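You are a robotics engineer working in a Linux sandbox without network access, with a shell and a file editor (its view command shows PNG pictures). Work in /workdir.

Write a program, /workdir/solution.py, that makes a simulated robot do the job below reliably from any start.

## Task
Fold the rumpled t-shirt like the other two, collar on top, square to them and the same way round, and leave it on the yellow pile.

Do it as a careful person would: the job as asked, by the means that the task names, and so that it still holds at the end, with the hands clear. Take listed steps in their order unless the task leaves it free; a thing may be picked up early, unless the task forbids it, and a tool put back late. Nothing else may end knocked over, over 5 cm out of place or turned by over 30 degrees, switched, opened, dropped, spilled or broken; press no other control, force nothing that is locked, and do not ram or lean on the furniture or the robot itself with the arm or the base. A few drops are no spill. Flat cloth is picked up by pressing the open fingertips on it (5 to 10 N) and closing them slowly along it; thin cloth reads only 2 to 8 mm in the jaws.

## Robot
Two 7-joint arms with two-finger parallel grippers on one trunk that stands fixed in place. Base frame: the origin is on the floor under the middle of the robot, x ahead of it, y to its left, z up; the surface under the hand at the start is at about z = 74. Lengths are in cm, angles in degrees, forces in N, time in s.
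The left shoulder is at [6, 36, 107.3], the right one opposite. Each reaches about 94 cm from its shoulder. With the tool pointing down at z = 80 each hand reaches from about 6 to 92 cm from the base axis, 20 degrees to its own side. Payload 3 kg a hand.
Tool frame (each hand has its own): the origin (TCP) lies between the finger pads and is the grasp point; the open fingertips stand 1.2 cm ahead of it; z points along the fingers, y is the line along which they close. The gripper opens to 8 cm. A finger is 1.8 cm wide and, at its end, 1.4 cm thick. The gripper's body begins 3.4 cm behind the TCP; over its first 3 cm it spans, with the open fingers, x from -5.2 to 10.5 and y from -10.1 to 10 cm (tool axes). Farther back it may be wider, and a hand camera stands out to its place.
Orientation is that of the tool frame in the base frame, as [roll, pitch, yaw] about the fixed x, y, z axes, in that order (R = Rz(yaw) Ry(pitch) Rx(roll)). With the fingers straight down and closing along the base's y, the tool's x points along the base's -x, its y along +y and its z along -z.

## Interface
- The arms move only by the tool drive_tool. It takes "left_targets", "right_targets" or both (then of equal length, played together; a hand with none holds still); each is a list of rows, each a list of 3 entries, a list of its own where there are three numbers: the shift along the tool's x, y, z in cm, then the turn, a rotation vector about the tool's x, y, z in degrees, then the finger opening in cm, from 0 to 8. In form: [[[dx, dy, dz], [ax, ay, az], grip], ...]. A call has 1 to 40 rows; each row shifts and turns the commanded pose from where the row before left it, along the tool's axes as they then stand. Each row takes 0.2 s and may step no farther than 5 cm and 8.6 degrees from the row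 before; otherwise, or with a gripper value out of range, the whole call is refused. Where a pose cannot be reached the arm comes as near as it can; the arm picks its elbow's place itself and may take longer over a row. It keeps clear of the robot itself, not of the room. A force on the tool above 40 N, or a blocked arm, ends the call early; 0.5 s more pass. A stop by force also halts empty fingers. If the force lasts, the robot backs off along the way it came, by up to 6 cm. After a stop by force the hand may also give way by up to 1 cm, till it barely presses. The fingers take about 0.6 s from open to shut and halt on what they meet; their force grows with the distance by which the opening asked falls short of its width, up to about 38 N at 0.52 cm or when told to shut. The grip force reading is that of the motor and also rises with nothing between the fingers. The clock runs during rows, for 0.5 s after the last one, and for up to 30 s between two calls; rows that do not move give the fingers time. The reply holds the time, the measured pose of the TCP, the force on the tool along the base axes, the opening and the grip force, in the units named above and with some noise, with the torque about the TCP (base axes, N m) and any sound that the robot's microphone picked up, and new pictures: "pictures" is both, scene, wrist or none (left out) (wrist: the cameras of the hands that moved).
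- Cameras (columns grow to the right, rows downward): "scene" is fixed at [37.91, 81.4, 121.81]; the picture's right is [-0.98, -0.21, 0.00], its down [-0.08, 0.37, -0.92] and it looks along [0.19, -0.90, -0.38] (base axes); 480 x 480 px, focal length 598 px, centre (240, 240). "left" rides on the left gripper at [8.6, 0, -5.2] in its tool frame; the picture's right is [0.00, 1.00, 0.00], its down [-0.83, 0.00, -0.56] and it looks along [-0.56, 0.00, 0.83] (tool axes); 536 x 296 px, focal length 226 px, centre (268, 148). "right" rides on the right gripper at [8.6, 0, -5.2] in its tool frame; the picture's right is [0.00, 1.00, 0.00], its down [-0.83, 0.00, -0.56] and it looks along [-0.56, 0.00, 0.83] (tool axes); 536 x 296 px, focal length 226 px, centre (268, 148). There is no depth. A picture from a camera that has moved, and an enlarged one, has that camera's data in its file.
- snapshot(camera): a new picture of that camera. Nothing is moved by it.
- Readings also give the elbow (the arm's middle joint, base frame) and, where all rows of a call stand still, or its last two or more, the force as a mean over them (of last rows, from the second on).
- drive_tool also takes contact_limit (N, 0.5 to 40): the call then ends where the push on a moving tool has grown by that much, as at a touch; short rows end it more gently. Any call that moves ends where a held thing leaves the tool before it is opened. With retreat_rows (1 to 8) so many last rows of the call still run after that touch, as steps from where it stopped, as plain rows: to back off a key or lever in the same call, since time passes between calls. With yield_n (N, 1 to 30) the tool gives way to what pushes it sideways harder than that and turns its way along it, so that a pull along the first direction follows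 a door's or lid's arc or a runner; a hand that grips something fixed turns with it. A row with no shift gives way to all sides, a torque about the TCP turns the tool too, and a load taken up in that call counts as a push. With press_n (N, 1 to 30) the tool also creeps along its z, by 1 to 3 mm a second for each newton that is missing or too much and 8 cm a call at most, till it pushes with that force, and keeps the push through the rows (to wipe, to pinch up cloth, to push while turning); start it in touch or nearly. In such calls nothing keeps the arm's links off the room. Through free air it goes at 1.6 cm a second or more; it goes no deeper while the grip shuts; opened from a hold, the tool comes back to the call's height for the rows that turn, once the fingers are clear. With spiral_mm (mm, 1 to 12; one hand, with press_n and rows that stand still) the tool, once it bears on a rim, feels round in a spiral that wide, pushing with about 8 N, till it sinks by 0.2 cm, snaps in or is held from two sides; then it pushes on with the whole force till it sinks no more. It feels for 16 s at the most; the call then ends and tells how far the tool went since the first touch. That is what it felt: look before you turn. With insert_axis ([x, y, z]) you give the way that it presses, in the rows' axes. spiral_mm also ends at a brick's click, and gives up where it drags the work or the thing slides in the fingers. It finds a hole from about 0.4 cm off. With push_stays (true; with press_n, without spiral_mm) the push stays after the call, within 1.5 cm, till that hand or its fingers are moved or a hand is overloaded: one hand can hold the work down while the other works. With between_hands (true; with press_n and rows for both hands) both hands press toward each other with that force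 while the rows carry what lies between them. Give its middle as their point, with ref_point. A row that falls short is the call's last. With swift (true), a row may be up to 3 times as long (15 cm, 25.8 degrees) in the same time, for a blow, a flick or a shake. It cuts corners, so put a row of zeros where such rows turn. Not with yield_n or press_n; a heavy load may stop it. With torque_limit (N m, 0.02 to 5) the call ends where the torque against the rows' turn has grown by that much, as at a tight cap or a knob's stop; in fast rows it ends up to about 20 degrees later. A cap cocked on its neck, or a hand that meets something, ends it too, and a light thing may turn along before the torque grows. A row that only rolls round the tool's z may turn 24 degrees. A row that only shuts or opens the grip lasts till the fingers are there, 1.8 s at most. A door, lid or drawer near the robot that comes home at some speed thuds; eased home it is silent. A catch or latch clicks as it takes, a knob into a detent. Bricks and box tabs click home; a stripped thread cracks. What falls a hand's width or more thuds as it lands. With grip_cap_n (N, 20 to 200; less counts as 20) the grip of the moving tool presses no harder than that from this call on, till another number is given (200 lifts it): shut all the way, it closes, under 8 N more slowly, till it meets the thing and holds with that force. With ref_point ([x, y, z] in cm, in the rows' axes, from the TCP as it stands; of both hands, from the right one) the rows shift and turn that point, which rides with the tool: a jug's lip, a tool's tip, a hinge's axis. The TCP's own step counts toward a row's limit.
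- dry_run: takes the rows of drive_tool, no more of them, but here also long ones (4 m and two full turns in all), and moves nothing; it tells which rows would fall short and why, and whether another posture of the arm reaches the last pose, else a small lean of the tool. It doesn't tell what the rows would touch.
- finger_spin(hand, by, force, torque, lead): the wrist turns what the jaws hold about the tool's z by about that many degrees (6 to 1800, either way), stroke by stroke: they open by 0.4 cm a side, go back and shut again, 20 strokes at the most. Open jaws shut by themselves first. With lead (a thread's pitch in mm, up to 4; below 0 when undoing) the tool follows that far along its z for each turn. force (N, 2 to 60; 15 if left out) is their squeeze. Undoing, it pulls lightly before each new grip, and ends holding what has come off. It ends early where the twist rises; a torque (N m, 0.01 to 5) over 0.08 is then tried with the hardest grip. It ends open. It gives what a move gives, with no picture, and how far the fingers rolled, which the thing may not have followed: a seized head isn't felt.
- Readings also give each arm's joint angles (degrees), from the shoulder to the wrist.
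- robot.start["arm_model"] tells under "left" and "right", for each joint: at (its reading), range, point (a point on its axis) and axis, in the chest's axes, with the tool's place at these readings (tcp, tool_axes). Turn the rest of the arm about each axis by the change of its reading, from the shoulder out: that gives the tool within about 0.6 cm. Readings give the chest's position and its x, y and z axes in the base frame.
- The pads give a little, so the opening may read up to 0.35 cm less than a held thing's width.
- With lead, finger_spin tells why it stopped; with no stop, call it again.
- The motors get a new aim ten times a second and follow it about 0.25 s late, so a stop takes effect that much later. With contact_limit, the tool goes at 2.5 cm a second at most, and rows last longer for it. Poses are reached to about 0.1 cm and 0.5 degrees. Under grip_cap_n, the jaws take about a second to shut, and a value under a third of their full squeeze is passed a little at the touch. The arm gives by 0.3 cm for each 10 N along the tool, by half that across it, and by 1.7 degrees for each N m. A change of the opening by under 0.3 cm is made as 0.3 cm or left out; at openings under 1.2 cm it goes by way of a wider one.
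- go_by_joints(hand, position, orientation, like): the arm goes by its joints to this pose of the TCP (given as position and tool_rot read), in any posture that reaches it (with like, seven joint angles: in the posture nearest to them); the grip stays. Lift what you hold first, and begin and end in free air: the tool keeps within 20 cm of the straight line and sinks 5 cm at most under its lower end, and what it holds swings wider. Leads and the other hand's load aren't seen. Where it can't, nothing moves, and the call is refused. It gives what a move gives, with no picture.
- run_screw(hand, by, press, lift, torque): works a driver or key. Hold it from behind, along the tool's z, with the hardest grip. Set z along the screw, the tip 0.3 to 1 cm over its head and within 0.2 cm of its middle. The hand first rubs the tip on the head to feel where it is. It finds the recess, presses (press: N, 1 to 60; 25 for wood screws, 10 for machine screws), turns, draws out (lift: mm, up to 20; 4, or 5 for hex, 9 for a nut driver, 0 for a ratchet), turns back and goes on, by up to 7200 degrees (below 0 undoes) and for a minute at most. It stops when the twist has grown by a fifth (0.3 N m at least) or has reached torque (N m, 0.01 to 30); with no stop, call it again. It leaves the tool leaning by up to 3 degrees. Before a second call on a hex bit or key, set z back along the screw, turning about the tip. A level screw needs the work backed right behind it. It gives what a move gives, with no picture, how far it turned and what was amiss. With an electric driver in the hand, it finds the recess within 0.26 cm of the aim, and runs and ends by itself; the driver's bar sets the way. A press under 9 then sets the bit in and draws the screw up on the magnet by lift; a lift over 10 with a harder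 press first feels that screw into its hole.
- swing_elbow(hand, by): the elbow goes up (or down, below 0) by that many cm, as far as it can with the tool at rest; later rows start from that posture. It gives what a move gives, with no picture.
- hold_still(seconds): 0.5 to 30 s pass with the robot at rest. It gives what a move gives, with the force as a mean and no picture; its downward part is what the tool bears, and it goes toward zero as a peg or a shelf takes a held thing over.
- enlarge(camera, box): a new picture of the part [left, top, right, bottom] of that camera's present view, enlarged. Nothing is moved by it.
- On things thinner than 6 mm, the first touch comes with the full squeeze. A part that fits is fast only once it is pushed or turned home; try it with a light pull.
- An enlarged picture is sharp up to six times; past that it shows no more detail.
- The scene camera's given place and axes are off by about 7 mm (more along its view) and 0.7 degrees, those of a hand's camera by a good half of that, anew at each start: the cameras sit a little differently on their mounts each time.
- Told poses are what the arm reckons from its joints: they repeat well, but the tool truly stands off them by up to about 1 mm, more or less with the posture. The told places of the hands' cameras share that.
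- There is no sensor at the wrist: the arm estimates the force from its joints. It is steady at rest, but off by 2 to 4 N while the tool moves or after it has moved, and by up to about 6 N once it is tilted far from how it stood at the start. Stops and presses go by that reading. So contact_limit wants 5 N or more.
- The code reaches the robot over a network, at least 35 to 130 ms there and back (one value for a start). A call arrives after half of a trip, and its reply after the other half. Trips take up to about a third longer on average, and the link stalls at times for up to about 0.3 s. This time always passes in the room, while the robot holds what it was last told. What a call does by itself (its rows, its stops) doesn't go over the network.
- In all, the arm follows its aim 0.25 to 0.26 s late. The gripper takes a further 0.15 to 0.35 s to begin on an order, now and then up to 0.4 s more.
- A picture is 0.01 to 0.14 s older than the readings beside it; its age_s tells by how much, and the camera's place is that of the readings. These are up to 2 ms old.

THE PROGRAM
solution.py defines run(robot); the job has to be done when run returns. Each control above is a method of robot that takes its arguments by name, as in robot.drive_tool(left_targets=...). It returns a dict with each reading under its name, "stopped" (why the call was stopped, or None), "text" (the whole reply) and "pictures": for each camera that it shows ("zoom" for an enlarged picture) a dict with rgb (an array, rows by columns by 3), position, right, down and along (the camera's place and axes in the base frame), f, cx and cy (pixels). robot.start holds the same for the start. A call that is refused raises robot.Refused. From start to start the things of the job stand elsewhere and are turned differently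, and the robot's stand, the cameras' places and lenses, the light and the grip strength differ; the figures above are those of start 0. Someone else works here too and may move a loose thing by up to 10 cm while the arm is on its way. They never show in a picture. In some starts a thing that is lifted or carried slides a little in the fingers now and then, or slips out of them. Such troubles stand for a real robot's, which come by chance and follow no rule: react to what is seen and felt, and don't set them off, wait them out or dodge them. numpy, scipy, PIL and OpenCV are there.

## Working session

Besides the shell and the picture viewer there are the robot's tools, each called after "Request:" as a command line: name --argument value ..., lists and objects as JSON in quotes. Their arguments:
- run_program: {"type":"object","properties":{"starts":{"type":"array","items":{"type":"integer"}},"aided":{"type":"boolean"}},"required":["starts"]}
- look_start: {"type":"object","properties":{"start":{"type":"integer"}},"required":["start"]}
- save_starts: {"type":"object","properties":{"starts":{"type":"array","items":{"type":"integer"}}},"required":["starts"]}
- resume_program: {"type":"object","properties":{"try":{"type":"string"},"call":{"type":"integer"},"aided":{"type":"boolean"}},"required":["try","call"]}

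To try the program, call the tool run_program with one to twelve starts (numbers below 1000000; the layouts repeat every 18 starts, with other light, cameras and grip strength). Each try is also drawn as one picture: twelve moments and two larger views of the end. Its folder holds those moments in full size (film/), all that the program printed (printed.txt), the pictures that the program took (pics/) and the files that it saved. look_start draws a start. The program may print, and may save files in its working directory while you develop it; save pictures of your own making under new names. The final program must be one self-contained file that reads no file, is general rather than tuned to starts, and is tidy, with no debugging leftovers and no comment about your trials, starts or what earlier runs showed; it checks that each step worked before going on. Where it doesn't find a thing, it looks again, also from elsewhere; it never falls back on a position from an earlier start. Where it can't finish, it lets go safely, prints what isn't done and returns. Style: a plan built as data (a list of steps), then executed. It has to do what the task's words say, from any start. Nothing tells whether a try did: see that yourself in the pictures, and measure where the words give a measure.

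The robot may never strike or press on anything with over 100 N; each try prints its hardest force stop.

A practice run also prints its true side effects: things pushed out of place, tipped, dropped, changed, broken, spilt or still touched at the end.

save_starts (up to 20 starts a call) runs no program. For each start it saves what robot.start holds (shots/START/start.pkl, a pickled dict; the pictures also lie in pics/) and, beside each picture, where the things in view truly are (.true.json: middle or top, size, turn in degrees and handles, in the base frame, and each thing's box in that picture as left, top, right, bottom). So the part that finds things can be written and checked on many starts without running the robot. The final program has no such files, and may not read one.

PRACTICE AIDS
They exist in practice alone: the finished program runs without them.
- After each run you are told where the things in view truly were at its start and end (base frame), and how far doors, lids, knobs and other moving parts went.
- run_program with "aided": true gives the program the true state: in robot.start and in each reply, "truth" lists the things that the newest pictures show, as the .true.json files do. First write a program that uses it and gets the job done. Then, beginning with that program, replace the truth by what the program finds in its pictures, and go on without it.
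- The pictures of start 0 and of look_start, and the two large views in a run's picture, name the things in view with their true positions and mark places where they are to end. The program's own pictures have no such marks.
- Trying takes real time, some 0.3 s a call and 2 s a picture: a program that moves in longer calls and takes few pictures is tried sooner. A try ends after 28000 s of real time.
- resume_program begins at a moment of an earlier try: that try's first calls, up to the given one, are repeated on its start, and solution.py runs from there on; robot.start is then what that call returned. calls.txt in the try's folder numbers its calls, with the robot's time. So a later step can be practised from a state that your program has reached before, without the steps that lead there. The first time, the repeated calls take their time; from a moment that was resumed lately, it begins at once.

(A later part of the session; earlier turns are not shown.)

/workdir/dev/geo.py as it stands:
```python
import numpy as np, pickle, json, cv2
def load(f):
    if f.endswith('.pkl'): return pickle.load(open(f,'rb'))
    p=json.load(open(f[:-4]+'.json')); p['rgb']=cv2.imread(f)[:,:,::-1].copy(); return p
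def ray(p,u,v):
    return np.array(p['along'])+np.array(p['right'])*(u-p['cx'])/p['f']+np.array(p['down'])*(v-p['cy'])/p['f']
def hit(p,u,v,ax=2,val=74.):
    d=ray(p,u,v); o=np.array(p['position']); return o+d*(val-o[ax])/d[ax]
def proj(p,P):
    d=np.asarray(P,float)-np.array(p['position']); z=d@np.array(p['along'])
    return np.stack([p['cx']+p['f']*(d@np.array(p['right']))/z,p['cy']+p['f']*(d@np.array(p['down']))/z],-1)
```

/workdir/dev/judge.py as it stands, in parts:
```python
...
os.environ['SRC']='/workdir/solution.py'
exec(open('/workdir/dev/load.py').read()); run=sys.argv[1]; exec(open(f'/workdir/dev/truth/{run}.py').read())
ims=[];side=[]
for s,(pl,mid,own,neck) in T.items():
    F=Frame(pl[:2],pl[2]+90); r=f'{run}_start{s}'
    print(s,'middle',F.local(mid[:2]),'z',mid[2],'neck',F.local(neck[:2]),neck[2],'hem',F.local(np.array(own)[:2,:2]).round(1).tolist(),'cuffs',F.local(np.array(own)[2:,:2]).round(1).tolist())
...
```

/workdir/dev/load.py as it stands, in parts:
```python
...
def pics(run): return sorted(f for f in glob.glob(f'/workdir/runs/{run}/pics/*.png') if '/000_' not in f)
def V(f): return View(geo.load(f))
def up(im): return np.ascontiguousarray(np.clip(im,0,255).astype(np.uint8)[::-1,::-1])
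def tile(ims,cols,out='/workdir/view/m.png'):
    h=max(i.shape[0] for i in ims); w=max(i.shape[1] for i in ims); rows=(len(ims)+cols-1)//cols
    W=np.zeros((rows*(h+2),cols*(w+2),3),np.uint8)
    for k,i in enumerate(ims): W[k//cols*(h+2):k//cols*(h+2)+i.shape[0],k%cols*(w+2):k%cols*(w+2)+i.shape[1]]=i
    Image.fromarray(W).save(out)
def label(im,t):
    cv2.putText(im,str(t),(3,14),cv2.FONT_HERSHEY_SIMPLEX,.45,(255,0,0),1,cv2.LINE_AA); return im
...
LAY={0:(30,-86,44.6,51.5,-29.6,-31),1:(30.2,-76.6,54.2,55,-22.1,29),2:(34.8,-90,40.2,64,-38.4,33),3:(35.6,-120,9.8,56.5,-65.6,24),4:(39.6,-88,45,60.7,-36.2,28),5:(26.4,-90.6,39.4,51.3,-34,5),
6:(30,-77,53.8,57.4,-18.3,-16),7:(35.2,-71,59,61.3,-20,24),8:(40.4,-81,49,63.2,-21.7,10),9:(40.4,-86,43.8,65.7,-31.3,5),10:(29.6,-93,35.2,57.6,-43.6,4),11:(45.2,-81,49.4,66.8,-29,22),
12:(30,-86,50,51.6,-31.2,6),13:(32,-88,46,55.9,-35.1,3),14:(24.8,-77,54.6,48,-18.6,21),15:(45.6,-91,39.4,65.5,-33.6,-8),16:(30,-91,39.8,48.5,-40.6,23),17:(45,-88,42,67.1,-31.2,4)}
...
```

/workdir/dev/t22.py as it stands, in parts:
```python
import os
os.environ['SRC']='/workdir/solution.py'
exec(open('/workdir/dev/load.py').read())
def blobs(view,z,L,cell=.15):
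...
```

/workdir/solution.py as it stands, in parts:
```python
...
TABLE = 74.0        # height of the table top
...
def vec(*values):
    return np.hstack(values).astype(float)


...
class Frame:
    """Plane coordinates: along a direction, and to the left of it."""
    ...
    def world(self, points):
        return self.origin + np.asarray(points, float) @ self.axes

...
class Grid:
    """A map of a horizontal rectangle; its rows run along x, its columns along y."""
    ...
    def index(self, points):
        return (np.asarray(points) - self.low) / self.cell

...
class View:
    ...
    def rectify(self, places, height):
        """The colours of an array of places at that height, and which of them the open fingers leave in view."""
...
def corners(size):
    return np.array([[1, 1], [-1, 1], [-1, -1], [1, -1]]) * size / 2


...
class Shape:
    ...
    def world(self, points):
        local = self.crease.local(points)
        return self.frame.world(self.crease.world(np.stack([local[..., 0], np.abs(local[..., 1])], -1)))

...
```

View /workdir/view/a.png

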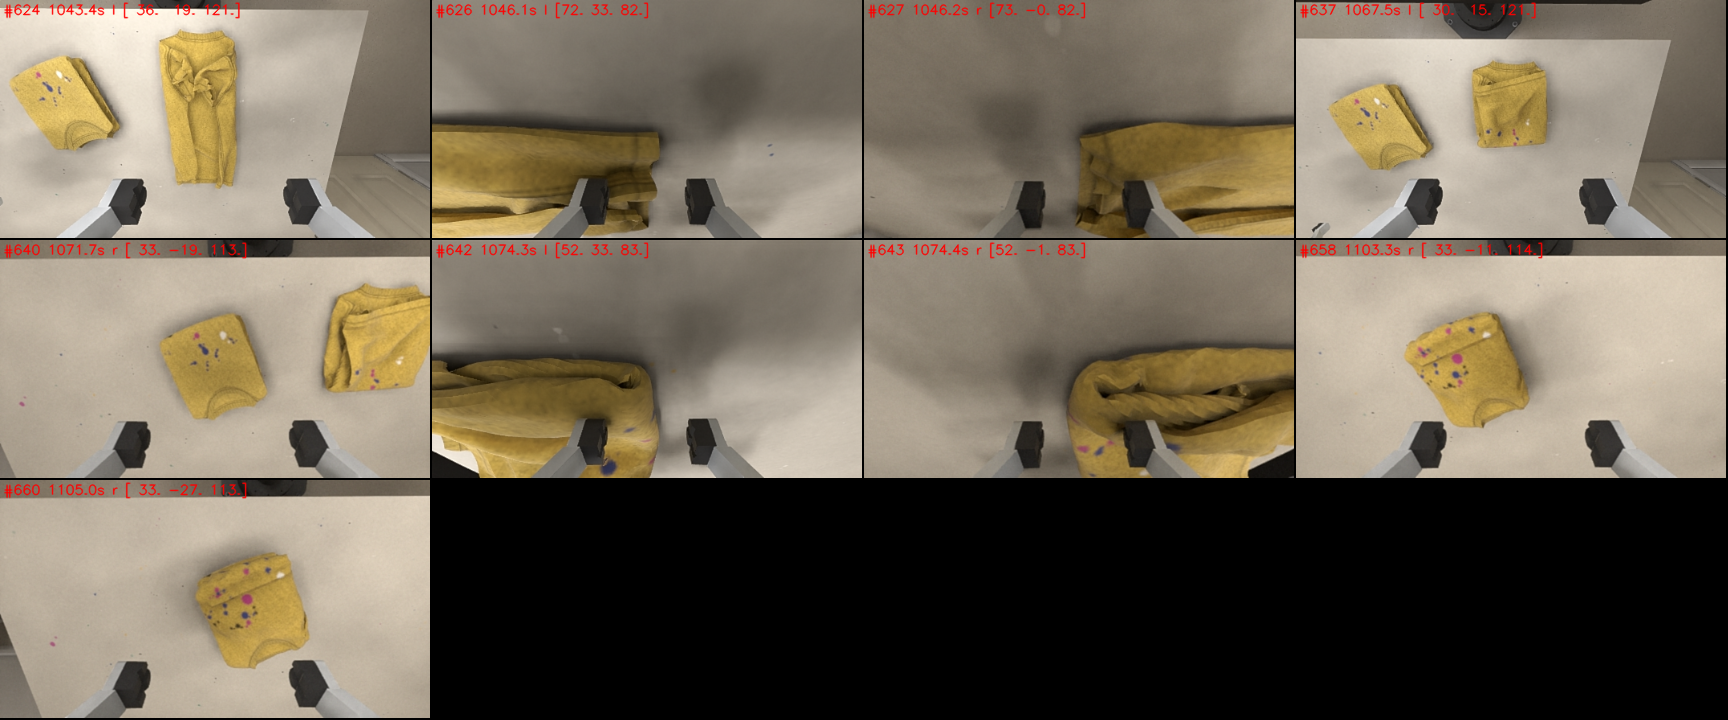

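View /workdir/view/b.png

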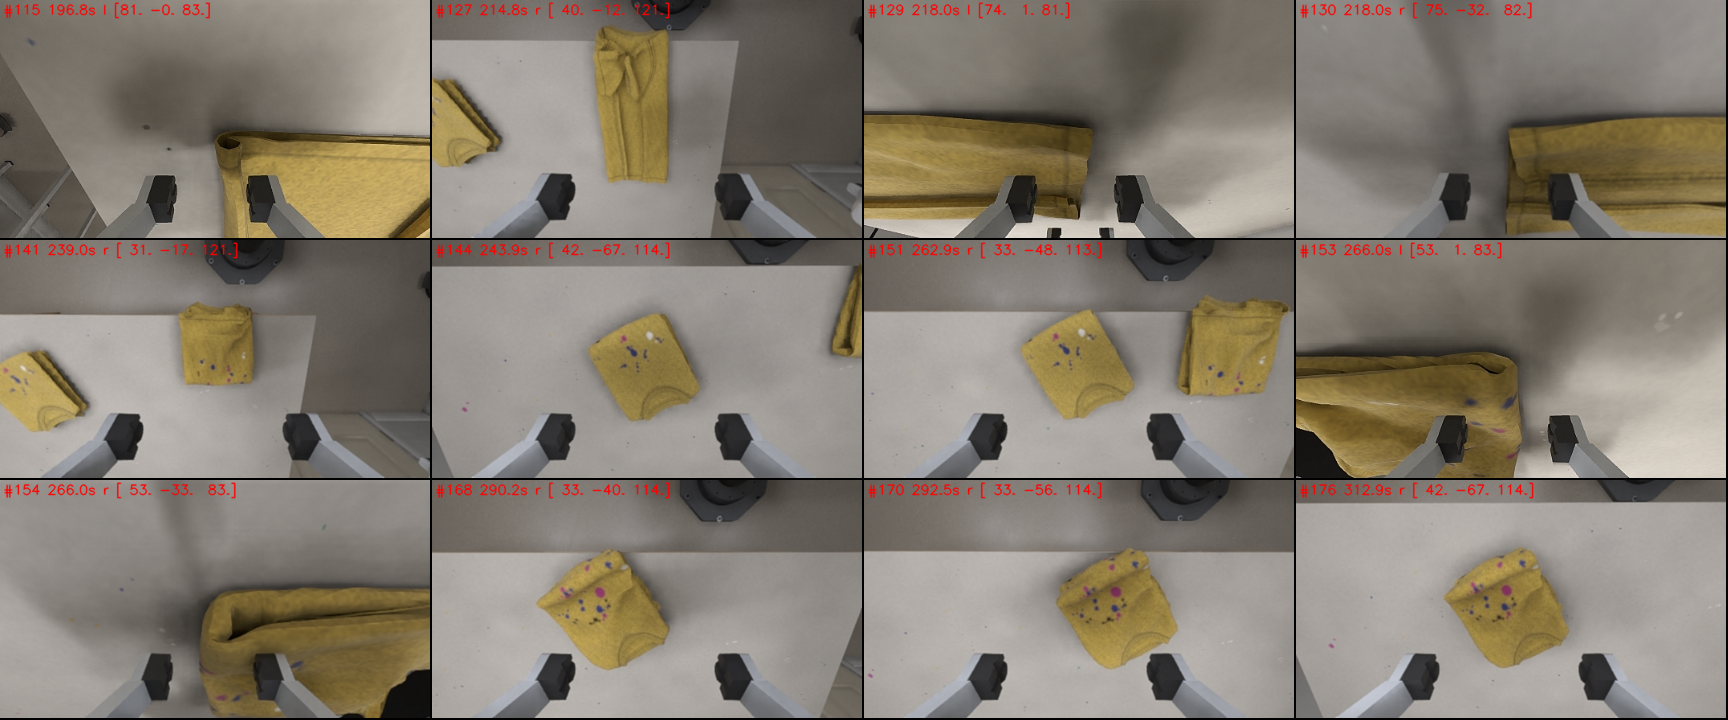

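```bash
cd /workdir; for d in runs/049_*; do echo $d $(stat -c %y $d/printed.txt | cut -c12-19) $(stat -c %y $d/pics/$(ls $d/pics | head -1) | cut -c12-19) $(tail -n1 $d/calls.txt | cut -d' ' -f2); done; ls runs/049_start237; sed -n 860,992p solution.py
```

```text
runs/049_start226 02:21:13 00:00:00 773.8
runs/049_start227 03:28:40 00:00:00 1539.0
runs/049_start228 01:34:22 00:00:00 248.6
runs/049_start229 01:53:12 00:00:00 458.1
runs/049_start230 02:53:47 00:00:00 1105.0
runs/049_start231 01:39:25 00:00:00 283.7
runs/049_start232 01:47:40 00:00:00 357.8
runs/049_start233 01:41:56 00:00:00 309.1
runs/049_start234 01:37:08 00:00:00 257.1
runs/049_start235 01:43:20 00:00:00 294.1
runs/049_start236 01:41:32 00:00:00 282.4
runs/049_start237 01:42:05 00:00:00 312.9
calls.txt
film
film.png
pics
printed.txt
solution.py
        self.middle = sight.points.mean(0)
        return sight

    # ---- holding

    @staticmethod
    def over(grips, opening, heights):
        """Way points for the open fingers at some heights over {hand: (point, yaw)}; a hand leans away from
        the other one if that is close, or ahead of it."""
        paths = {}
        for hand, (point, yaw) in grips.items():
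            lean = 0
            if OTHER[hand] in grips:
                other = grips[OTHER[hand]][0] - point
                lean = WIDE_SPLAY if other[0] > 1.5 * abs(other[1]) else SPLAY * (norm(other) < 20)
            rotation, short = pinching(hand, point, yaw, lean)
            if short > 0.8:
                raise Undone("the shirt lies out of reach")
            paths[hand] = [(*fingers_at(point, height, rotation), opening) for height in heights]
        return paths

    def pinch(self, grips, height=1.5):
        """Pinches the cloth at {hand: (point, yaw)}."""
        self.arms.travel(**self.over(grips, JAWS, height + vec(13, 5, 0)))
        self.close_on_cloth({h: vec(0, 0) for h in grips}, JAWS, height)
        self.tighten(*grips)

    def aim(self, hand, point, way, yaw):
        """A grip on an edge, twisted as far as the reach needs it."""
        twist = min((0, 10, -10, 20, -20, 30, -30), key=lambda twist: max(0, pinching(hand, point + way, yaw + twist)[1]))
        return point, heading(bearing(way) + twist), yaw + twist

    @staticmethod
    def shortfall(grips):
        return max(pinching(hand, point + way, yaw)[1] for hand, (point, way, yaw) in grips.items())

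    def pinch_edges(self, grips, bite, opening=4.0, height=1.5, corner=False, dip=False, spare=0):
        """Pinches up that much cloth at {hand: (point of an edge, way into the cloth, yaw)}, and a spare length more
        if the reach needs it; returns where the cloth is held."""
        arms, edges = self.arms, {}

        def inside(grips, depth):
            more = np.clip(1.4 * self.shortfall(grips), 0, spare)
            return {h: (point + (depth + more) * way, yaw) for h, (point, way, yaw) in grips.items()}

        arms.travel(**self.over(inside(grips, bite - opening / 2), opening, height + vec(14, 6, 1)))
        for hand, (point, way, yaw) in grips.items():
            view = arms.look(hand)
            if corner:
                inward = heading(yaw)
                point = edge_near(view, point + 3 * way - CORNER * inward, inward) - 3 * way + CORNER * inward
            edges[hand] = edge_near(view, point, way), way, yaw
        arms.go(**self.over(inside(edges, bite - opening / 2), opening, [height]))
        self.close_on_cloth({h: grips[h][1] for h in grips}, opening, height, dip)
        return {h: point for h, (point, _) in inside(edges, bite).items()}

    def close_on_cloth(self, ways, opening, height, dip=False):
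        """Presses the open fingers on the cloth and shuts them slowly.  The finger that a hand's way points to stays put;
        the other one dips to the table if it is to catch a thick edge."""
        arms = self.arms
        for hand in ways:
            below = arms.position(hand) - vec(0, 0, height + 1.0)
            if not arms.move(speed=2.5, options={"contact_limit": 5}, **{hand: (below,)}):
                raise Setback("the fingers met nothing")
        widths = np.r_[opening, np.linspace(opening, 1.2, 5)[1:], 0, 0, 0]
        paths = {}
        for hand, way in ways.items():
            position, rotation = arms.position(hand), arms.rotation(hand)
            ends = position + rotation.apply([[0.9, 0, FINGERTIP], [-0.9, 0, FINGERTIP]])
            clear = ends[:, 2].min() - TABLE - 0.14
            spare = (ARM_LENGTH + 0.8 - stretch(hand, position, rotation)) / 21
            slope = max(0, min((clear - 0.25) / (opening + 1.4), 0.15, spare)) * dip
            rotation = Rotation.from_rotvec(-vec(across(way), 0) * slope) * rotation
            press = position + vec(-way * slope * FINGERTIP, -min(0.2, clear) - slope * opening / 2)
            follow = press + np.outer(opening - np.r_[opening, widths[:-1]], vec(way, slope)) / 2
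            sway = rotation.apply([0.06, 0, 0])
            paths[hand] = [(follow[i] + sway * (-1) ** i, rotation, width) for i, width in enumerate(widths)]
            paths[hand].append((follow[-1] + vec(0, 0, 1.5),))
        arms.go(spin=25.0, **paths)
        self.check_hold(*ways)

    def tighten(self, *hands):
        """Shuts again the fingers that came to rest with little force."""
        for least in (10, 5):
            loose = [h for h in hands if self.arms.state[h + "_finger_force"] < least]
            if loose:
                self.arms.go(**{h: [(None, None, self.arms.width(h) + 0.01), (None, None, 0.0)] for h in loose})
                self.check_hold(*hands)

    def check_hold(self, *hands):
        for hand in hands:
            if not self.arms.holds(hand):
                raise Setback(f"the {hand} hand does not hold the shirt")

    def let_go(self, *hands, opening=4.0, sweep=(0, 0), lean=0):
        """Opens the fingers, wipes the pleat that they held over to one side, if the reach allows it, and lifts them.
        If the hands lean to that side meanwhile, a held edge falls that way."""
        arms = self.arms
        upright = {h: arms.rotation(h) for h in hands}
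        if lean:
            turn = Rotation.from_rotvec(vec(across(unit(sweep)), 0) * lean, degrees=True)
            arms.move(**{h: fingers_at(arms.fingertips(h)[:2], arms.fingertips(h)[2] - TABLE, turn * upright[h]) for h in hands})
        arms.go(**{h: (None, None, opening) for h in hands})
        paths = {h: [] for h in hands}
        for hand in hands:
            before, after = (norm(arms.position(hand)[:2] + shift - shoulder(hand)[:2]) for shift in (0, vec(sweep)))
            wipe = sweep if after < max(before, LOW_REACH - 1) else (0, 0)
            for rise, rotation in ((0, arms.rotation(hand)), (4.5, arms.rotation(hand)), (9, upright[hand])):
                place = arms.position(hand) + vec(wipe, rise)
                paths[hand].append((place, reaching(hand, place, rotation)))
        arms.move(**paths)

    def put_down(self):
        """Leaves whatever the hands hold on the table and lifts them off it."""
        arms = self.arms
        holders = {h: arms.position(h) for h in HANDS if arms.holds(h)}
        if holders and max(position[2] for position in holders.values()) > TABLE + 12:
            for hand in set(HANDS) - set(holders):
                arms.move(**{hand: [(arms.position(hand) + vec(0, 5 * SIDE[hand], 5), None, 5.0), self.aside(hand)]})
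            self.middle = vec(self.near + 22, self.spot(25))
            shift = self.middle - np.mean(list(holders.values()), 0)[:2]
            arms.move(**{h: [(vec(position[:2] + shift, z),) for z in (np.clip(position[2], TABLE + 15, TABLE + 32), TABLE + 10)]
                         for h, position in holders.items()})
        for hand in HANDS:
            arms.move(**{hand: (arms.position(hand) + vec(0, 0, 0.5),)})
        arms.move(**{h: (None, None, 5.0) for h in HANDS})
        for hand in HANDS:
            if arms.position(hand)[2] < TABLE + 15:
                arms.move(**{hand: (arms.position(hand) + vec(-2, 0, 10),)})

    # ---- spreading the shirt

    def spread(self):
```

```bash
cd /workdir && grep -n -A1 "stations = \[(half" old/final_1.py old/final_2.py old/final_3.py | grep "PILE_TOP" | cut -c1-150; cat > dev/tops.py <<'EOF'
# tops.py RUN... : last top view of every finished try
import os
os.environ['SRC']='/workdir/solution.py'
exec(open('/workdir/dev/load.py').read()); ims=[]
for run in sys.argv[1:]:
    exec(open(f'/workdir/dev/truth/{run}.py').read())
    for s,(pl,mid,own,neck) in T.items():
        F=Frame(pl[:2],pl[2]+90); f=pics(f'{run}_start{s}')[-1]
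        G=Grid((-15,-13),(15,13),.125); rgb,seen=V(f).rectify(F.world(G.xy),79.8); im=np.clip(rgb,0,255).astype(np.uint8)
        q=G.index(corners(vec(22.9,18.9)))[:,::-1].astype(np.int32); cv2.polylines(im,[q],True,(0,0,255),1)
        ims.append(label(up(im),f'{s} L{s%18}'))
tile(ims,8)
EOF
python3 dev/tops.py 043 044
```

```text
old/final_1.py-1336-                    (6.5 - half, PILE_TOP + 6, 150), (3.3 - half, PILE_TOP + 2.4, 180)]
old/final_2.py-1336-                    (7 - half, PILE_TOP + 6, 150), (4 - half, PILE_TOP + 2.4, 180)]
old/final_3.py-1342-                    (6.7 - half, PILE_TOP + 6, 150), (3.6 - half, PILE_TOP + 2.4, 180)]
```

View /workdir/view/m.png

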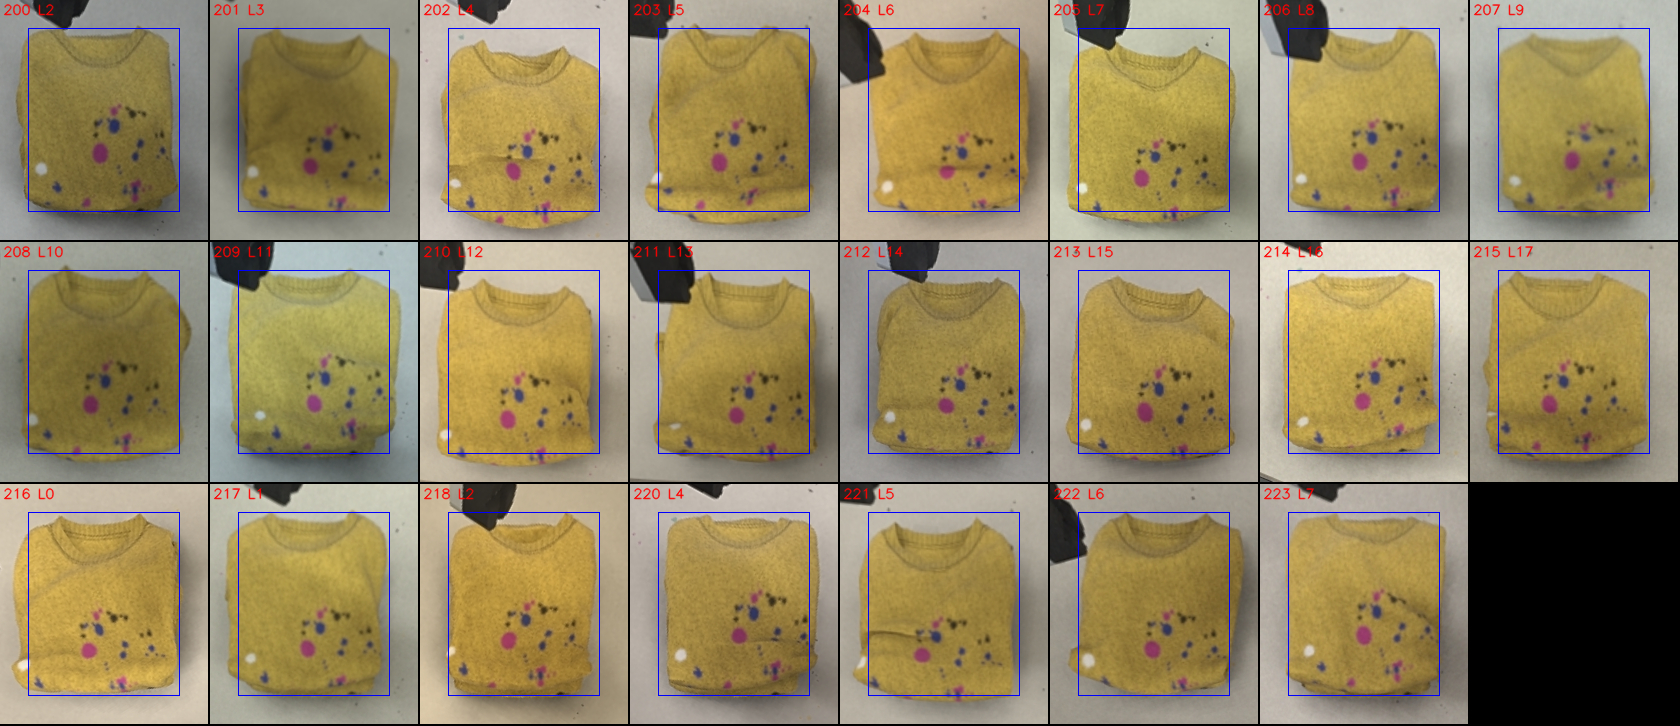

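```bash
cd /workdir && python3 - <<'EOF'
import glob
for d in sorted(glob.glob('runs/049_*')+glob.glob('runs/043_start203')):
    c=[l.split() for l in open(d+'/calls.txt')]
    m=[i for i,x in enumerate(c) if x[3]=='hold_still' and c[i+1][3]!='snapshot']
    if m:
        i=m[-1]; print(d[-3:],c[i][0],' '.join('%s%.1f'%(c[k][3][0],float(c[k][1])-float(c[k-1][1])) for k in range(i-8,i+8)))
EOF
sed -n '/^def carrying/,/^def /p;/^def reaching/,/^def /p;/^def fingers_at/,/^def /p;/    def move/,/    def go/p' solution.py; cat dev/mock.py | head -30
```

```text
203 257 s0.1 d0.9 d1.7 d1.9 d2.7 d2.7 d3.6 s1.0 h1.6 d3.9 d1.4 d1.3 d2.4 g1.8 s0.0 d1.6
226 420 s0.1 d0.8 d1.9 d1.9 d2.6 d2.7 d3.6 s1.0 h1.6 d4.1 d1.4 d1.3 d2.6 s0.1 d2.2 s0.2
227 546 d1.4 d1.5 d2.4 d5.8 d5.8 d1.6 d1.0 d2.8 h1.1 d1.0 d0.8 d1.2 d3.2 g2.5 s0.1 s0.1
228 135 s0.1 d0.8 d1.8 d1.9 d3.4 d1.9 d2.8 s0.9 h1.6 d3.2 d1.2 d1.3 d2.4 g1.6 s0.1 d2.2
229 258 s0.1 s0.1 d0.9 d2.0 d1.8 d2.6 d2.0 d2.5 h1.7 d3.2 d1.2 d1.2 d2.4 g2.6 s0.1 d2.3
230 651 s0.1 d0.8 d1.8 d1.8 d2.6 d2.5 d3.4 s1.7 h1.6 d3.0 d1.9 d1.3 d3.0 g1.8 g1.7 s0.0
231 149 s0.4 d0.8 d1.8 d1.8 d2.6 d2.5 d3.2 s0.9 h1.5 d3.8 d1.2 d1.3 d3.1 s0.1 d2.2 s0.0
232 209 s0.1 d0.9 d1.8 d1.9 d2.6 d1.8 d2.4 s1.1 h1.7 d3.1 d1.6 d2.0 d3.3 g1.3 s0.1 d2.2
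233 166 d1.6 d1.8 d1.9 d2.6 d2.7 d3.2 s0.9 s1.2 h1.6 d4.0 d1.3 d1.2 d3.2 s0.1 d2.3 s0.0
234 147 s0.1 d0.8 d1.8 d1.8 d2.4 d2.6 d4.1 s0.9 h1.5 d3.2 d1.3 d1.2 d3.1 g1.7 s0.0 d2.4
235 161 s0.1 s0.1 d0.8 d1.8 d1.9 d2.6 d1.8 d3.2 h1.6 d3.7 d1.4 d1.4 d3.4 g2.4 s0.1 d2.3
236 162 s0.1 d0.8 d1.8 d1.8 d2.5 d2.5 d2.8 s1.2 h1.5 d3.1 d1.4 d1.3 d2.7 s0.0 d2.2 s0.0
237 162 s0.0 d0.8 d2.0 d1.9 d2.4 d1.9 d2.5 s0.9 h1.5 d3.1 d1.2 d1.2 d3.3 g1.4 s0.1 d2.2
def reaching(hand, position, rotation):
    """The rotation, leant away from the shoulder or toward it as far as it takes to reach the position."""
    axis = vec(-across(unit(position[:2] - shoulder(hand)[:2])), 0)
    for lean in np.arange(0, 62, 2) * np.sign(stretch(hand, position, rotation) - ARM_FOLDED):
        leant = Rotation.from_rotvec(axis * lean, degrees=True) * rotation
        if ARM_FOLDED <= stretch(hand, position, leant) <= ARM_LENGTH:
            break
    return leant


def fingers_at(point, height, rotation):
def fingers_at(point, height, rotation):
    """The pose that has the ends of the fingers at that height over a point of the table."""
    return vec(point, TABLE + height) - rotation.apply([0, 0, FINGERTIP]), rotation


def carrying(hand, point, yaw, height, lean=(0, 0)):
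def carrying(hand, point, yaw, height, lean=(0, 0)):
    """A pose for moving held cloth; the fingers lean so many degrees along x and y, and more if the reach needs it."""
    rotation = Rotation.from_rotvec(-vec(across(lean), 0), degrees=True) * tool(yaw)
    return fingers_at(point, height, reaching(hand, vec(point, TABLE + max(height, 6) + FINGERTIP), rotation))


def pinching(hand, point, yaw, least=0):
    def move(self, speed=24.0, spin=42.0, options=None, **paths):
        """Plays paths of equally many way points together; returns why the move stopped, if it did."""
        paths = {h: p if isinstance(p, list) else [p] for h, p in paths.items()}
        now = {h: (self.position(h), self.rotation(h), self.opening[h]) for h in paths}
        rows = {h: [] for h in paths}
        for points in zip(*paths.values()):
            goal = {}
            for h, point in zip(paths, points):
                point = tuple(point) + (None,) * (3 - len(point))
                goal[h] = tuple(old if new is None else new for old, new in zip(now[h], point))
            swing = {h: yaw_of(h, *goal[h][:2]) - yaw_of(h, *now[h][:2]) for h in paths}
            rest = {h: (now[h][1].inv() * about_z(-swing[h]) * goal[h][1]).as_rotvec(degrees=True) for h in paths}
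            seconds = max(max(norm(goal[h][0] - now[h][0]) / speed, (abs(swing[h]) + norm(rest[h])) / spin) for h in paths)
            count = max(1, int(np.ceil(seconds / 0.2 - 1e-6)))
            for h in paths:
                frames = [about_z(swing[h] * t) * now[h][1] * Rotation.from_rotvec(rest[h] * t, degrees=True)
                          for t in np.linspace(0, 1, count + 1)]
                for frame, following in zip(frames, frames[1:]):
                    shift = frame.inv().apply(goal[h][0] - now[h][0]) / count
                    turn = (frame.inv() * following).as_rotvec(degrees=True)
                    rows[h].append([shift.tolist(), turn.tolist(), float(goal[h][2])])
            now = goal
        options = dict(options or {})
        if speed > 24.9 or spin > 42.9:
            options["swift"] = True
        for h in paths:
            self.opening[h] = now[h][2]
        for first in range(0, len(next(iter(rows.values()))), 40):
            reply = self.call("drive_tool", **{h + "_targets": rows[h][first:first + 40] for h in rows}, **options)
            if reply["stopped"]:
                return reply["stopped"]
        if "press_n" not in options and any(norm(self.position(h) - now[h][0]) > 2.0 for h in paths):
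            return "out of reach"
        return None

    def go(self, **arguments):
# offline smoke test: ideal kinematics, painted scene.  usage: mock.py LAYOUT [parity]
exec(open('/workdir/dev/load.py').read())
def note(*a): pass
def peek(*a): pass
def save(*a): pass
PAR.update(until=999,lean=30,lean2=20)
L=LAY[int(sys.argv[1])]; parity=len(sys.argv)<3; QUIET[0]=int(os.environ.get('Q',0))
SC={}
def disc(c,r): return np.array([c+r*heading(a)*(1+.15*np.sin(a/20)) for a in range(0,360,15)])
def rect(f,u0,u1,w): return f.world([[u0,w],[u1,w],[u1,-w],[u0,-w]])
PILE=Frame(L[3:5],L[5]); SC['polys']=[disc(vec(L[0]+22,L[4]+38),11)]; SC['spots']=[]; SC['top']=[]
class Robot:
    class Refused(Exception): pass
    def __init__(s):
        s.p={'left':vec(59,31,107),'right':vec(61,-21,110)}; s.r={h:tool() for h in HANDS}; s.w={h:8. for h in HANDS}; s.t=0; s.start=s.reply(); s.worst=0
    def reply(s,stopped=None,pics={}):
        d={'clock':s.t,'stopped':stopped,'text':'','pictures':pics}
        for h in HANDS: d.update({h+'_position':list(s.p[h]),h+'_tool_rot':list(s.r[h].as_euler('xyz',degrees=True)),h+'_grip_width':max(s.w[h],.3),h+'_finger_force':30,h+'_force':[0,0,0],h+'_joint angles':[0]*7})
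        return d
    def drive_tool(s,left_targets=None,right_targets=None,swift=False,contact_limit=None,**k):
        T={h:t for h,t in zip(HANDS,(left_targets,right_targets)) if t}; s.t+=.5; over={}
        for i in range(len(next(iter(T.values())))):
            s.t+=.2
            for h in T:
                sh,tu,g=T[h][i]; m=3 if swift else 1
                assert norm(sh)<=5*m and norm(tu)<=8.6*m and 0<=g<=8,(sh,tu,g)
                s.p[h]=s.p[h]+s.r[h].apply(sh); s.r[h]=s.r[h]*Rotation.from_rotvec(tu,degrees=True); s.w[h]=g
                st=stretch(h,s.p[h],s.r[h]); yw=abs(yaw_of(h,s.p[h],s.r[h])-easy_yaw(h,s.p[h]))
                if st>72 or yw>160: over[h]=max(over.get(h,(0,)),(round(st,1),round(yw),tuple(s.p[h].round())))
                top=s.p[h]-s.r[h].apply([0,0,29])
```

```bash
cd /workdir && cat > dev/ov.py <<'EOF'
# ov.py RUN_start : the overview pictures of a try, as maps of the table
import os
os.environ['SRC']='/workdir/solution.py'
exec(open('/workdir/dev/load.py').read()); r=sys.argv[1]
calls=[l.split() for l in open(f'/workdir/runs/{r}/calls.txt')]; snaps=[c for c in calls if c[3]=='snapshot']; fs=pics(r); ims=[]
L=LAY[int(r.split('start')[1])%18]; print(L)
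for c,f in zip(snaps,fs):
    v=V(f)
    if v.origin[2]>118 and float(c[1])>float(sys.argv[2]):
        G=Grid((L[0]-5,-40),(L[0]+62,45),.36); a,b=v.rectify(G.xy,TABLE+1)
        ims.append(label(up(a*b[...,None]),f'#{c[0]} {c[1]}s'))
tile(ims,8); print(len(ims))
EOF
python3 dev/ov.py 049_start227 100; sed -n '/^def is_flat/,/^class Job/p' solution.py; sed -n '/    def lay_flat/,/    def lies_ready/p' solution.py
```

```text
(45.2, -81, 49.4, 66.8, -29, 22)
48
def is_flat(sight, shape):
    """Whether the body lies spread out, with something of both sleeves beside it."""
    rim = densely(PATTERN)
    hem, flanks = rim[rim[:, 0] < 0.1], rim[(rim[:, 0] > 0.1) & (rim[:, 0] < 21)]
    top = rim[(rim[:, 0] > 38) & (np.abs(rim[:, 1]) < 12)]
    u, v = shape.frame.local(sight.points).T
    sleeves = [np.sum((u > 18) & (v * side > 16.5)) * sight.grid.cell ** 2 for side in (1, -1)]
    agreement = [edge_agrees(sight, shape, part, slack) for part, slack in ((hem, 1.5), (flanks, 1.3), (top, 2.0))]
    return min(agreement) > 0.8 and min(sleeves) > 3


# ---------------------------------------------------------------- where to hold the shirt

# Pairs of points of the pattern from which it hangs flat: (direction that then points up, first holds, second holds).
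ALONG_TOP = np.array([[30.8, 22.3], [32.3, 20.4], [33.8, 18.5], [35.0, 16.9], [36.2, 15.2], [37.2, 13.4], [37.9, 11.8],
                      [38.5, 10.2], [39.1, 8.6], [39.7, 7.0]])
ON_SLEEVE = np.array([[30.8, 22.3], [33.8, 18.5], [26.2, 19.8]])
HEM_HOLD = vec(1.2, 14.1)
CORNER_HOLD = vec(2.0, 14.7)
BY_SIDE = [(vec(0, side), ON_SLEEVE * (1, side), [CORNER_HOLD * (1, side)]) for side in (1, -1)]
BY_SHOULDERS = [(vec(1, 0), ALONG_TOP, ALONG_TOP * MIRROR)]
JAWS = 3.6   # opening of the fingers for a pinch


class Holds:
    """Two points of the pattern, one for each hand, and where they lie on the table."""

    def __init__(self, shape, up, left, right):
        self.up = up
        self.sideways = across(up) * np.sign((left - right) @ across(up))
        self.points = {"left": left, "right": right}
        self.places = {h: shape.world(p) for h, p in self.points.items()}
        self.yaws = {h: bearing(shape.way(-self.sideways * SIDE[h], shape.flap(p))) for h, p in self.points.items()}
        self.ways = {h: shape.way(-up, shape.flap(p)) for h, p in self.points.items()}
        self.turn = wrap(bearing(self.places["left"] - self.places["right"]) - 90)

    def within_reach(self):
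        return (abs(self.turn) < 104 and norm(self.places["left"] - self.places["right"]) > 19
                and all(pinching(h, self.places[h], self.yaws[h])[1] < 0.3 for h in HANDS))


def lies_free(sight, shape, point, up):
    """Whether the fingers find one flat piece of the shirt, and no other, at a point near the pattern's edge."""
    fingers = shape.world(point + np.outer(np.linspace(-0.6, 0.6, 5) * JAWS, up))
    rim = densely(PATTERN)
    return (abs(shape.crease.local(point)[1]) > 3.5 and sight.in_view(fingers).all()
            and shape.layers(fingers)[1 - shape.flap(point)].max() < -0.3 and sight.depth(fingers[2])[0] > 0.3
            and edge_agrees(sight, shape, rim[np.linalg.norm(rim - point, axis=1) < 3.5], 1.6) > 0.6)


def free_holds(sight, shape, pairs):
    """The holds of these pairs that can be taken, the best first."""
    found = []
    for up, *lists in pairs:
        firsts, seconds = ([(rank, p) for rank, p in enumerate(points) if lies_free(sight, shape, p, up)] for points in lists)
        for (rank, first), (other_rank, second) in itertools.product(firsts, seconds):
            for holds in (Holds(shape, up, first, second), Holds(shape, up, second, first)):
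                if holds.within_reach():
                    found.append((rank + other_rank + abs(holds.turn) / 20, holds))
    return [holds for _, holds in sorted(found, key=lambda f: f[0])]


def hem_holds(sight, shape):
    """The holds at the corners of the hem that can be taken, as its outline shows them."""
    u, v = shape.frame.local(sight.points).T
    points = []
    for side in (1, -1):
        beside = side * (np.max(side * v[u < 5]) - 2.0)
        points.append(vec(u[np.abs(v - beside) < 0.5].min() + HEM_HOLD[0], beside))
    if not sight.in_view(shape.world(np.array(points) - vec(1.4, 0))).all():
        return []
    found = [Holds(shape, vec(-1, 0), *pair) for pair in (points, points[::-1])]
    return sorted((holds for holds in found if holds.within_reach()), key=lambda holds: abs(holds.turn))


def choose_holds(sight, hem, face_up):
    """The holds for laying the shirt out next, and whether it is to be laid crosswise, as it must to turn it round."""

    def ends_face_down(holds):
        """It does if the left hand holds the wearer's right side."""
        return face_up in (None, holds.sideways[1] > 0)

    by_hem = hem_holds(sight, hem) if hem else []
    for holds in filter(ends_face_down, by_hem):
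        return holds, False
    shape = find_shape(sight)
    by_shoulders, by_side = (free_holds(sight, shape, pairs) if shape.match > 0.55 else [] for pairs in (BY_SHOULDERS, BY_SIDE))
    for holds in [*filter(ends_face_down, by_shoulders), *by_side]:
        return holds, False
    for holds in by_hem + by_shoulders:
        return holds, True
    raise Undone("the shirt offers no good hold")


# ---------------------------------------------------------------- the job

PILE_TOP = 4.2     # height of the pile
SPLAY = 9          # hands that work close together lean apart by this angle
WIDE_SPLAY = 15    # the same where the arms come close as well
DIAGONAL = 48.4    # a shirt that hangs longer than this is held by a hem corner and a cuff
CORNER = 2.0       # the shirt is held this far from its sides
BULGE = 0.65       # a fold stands out this far beyond its line
HIGH_REACH = 88.5  # from a shoulder to the leaning fingers, at the height of the shoulder
LOW_REACH = 86.0   # the same just over the pile
HEADROOM = 29.5    # the fingers rise no higher over the back half of the table


class Job:
    def lay_flat(self):
        """Lays the shirt out anew from the best holds that it offers, till it lies face down with the hem ahead."""
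        by_hem_in_a_row = 0
        for _ in range(7):
            sight = self.overview()
            hem = find_hem(sight)
            face_up = hem and is_face_up(sight, hem)
            if face_up is False and self.lies_ready(sight, hem):
                return
            holds, turn = choose_holds(sight, hem if by_hem_in_a_row < 2 else None, face_up)
            by_hem_in_a_row = by_hem_in_a_row + 1 if holds.up[0] < 0 else 0
            self.lay(holds, turn)
        raise Undone("the shirt does not lie flat")

    def lies_ready(self, sight, hem):
```

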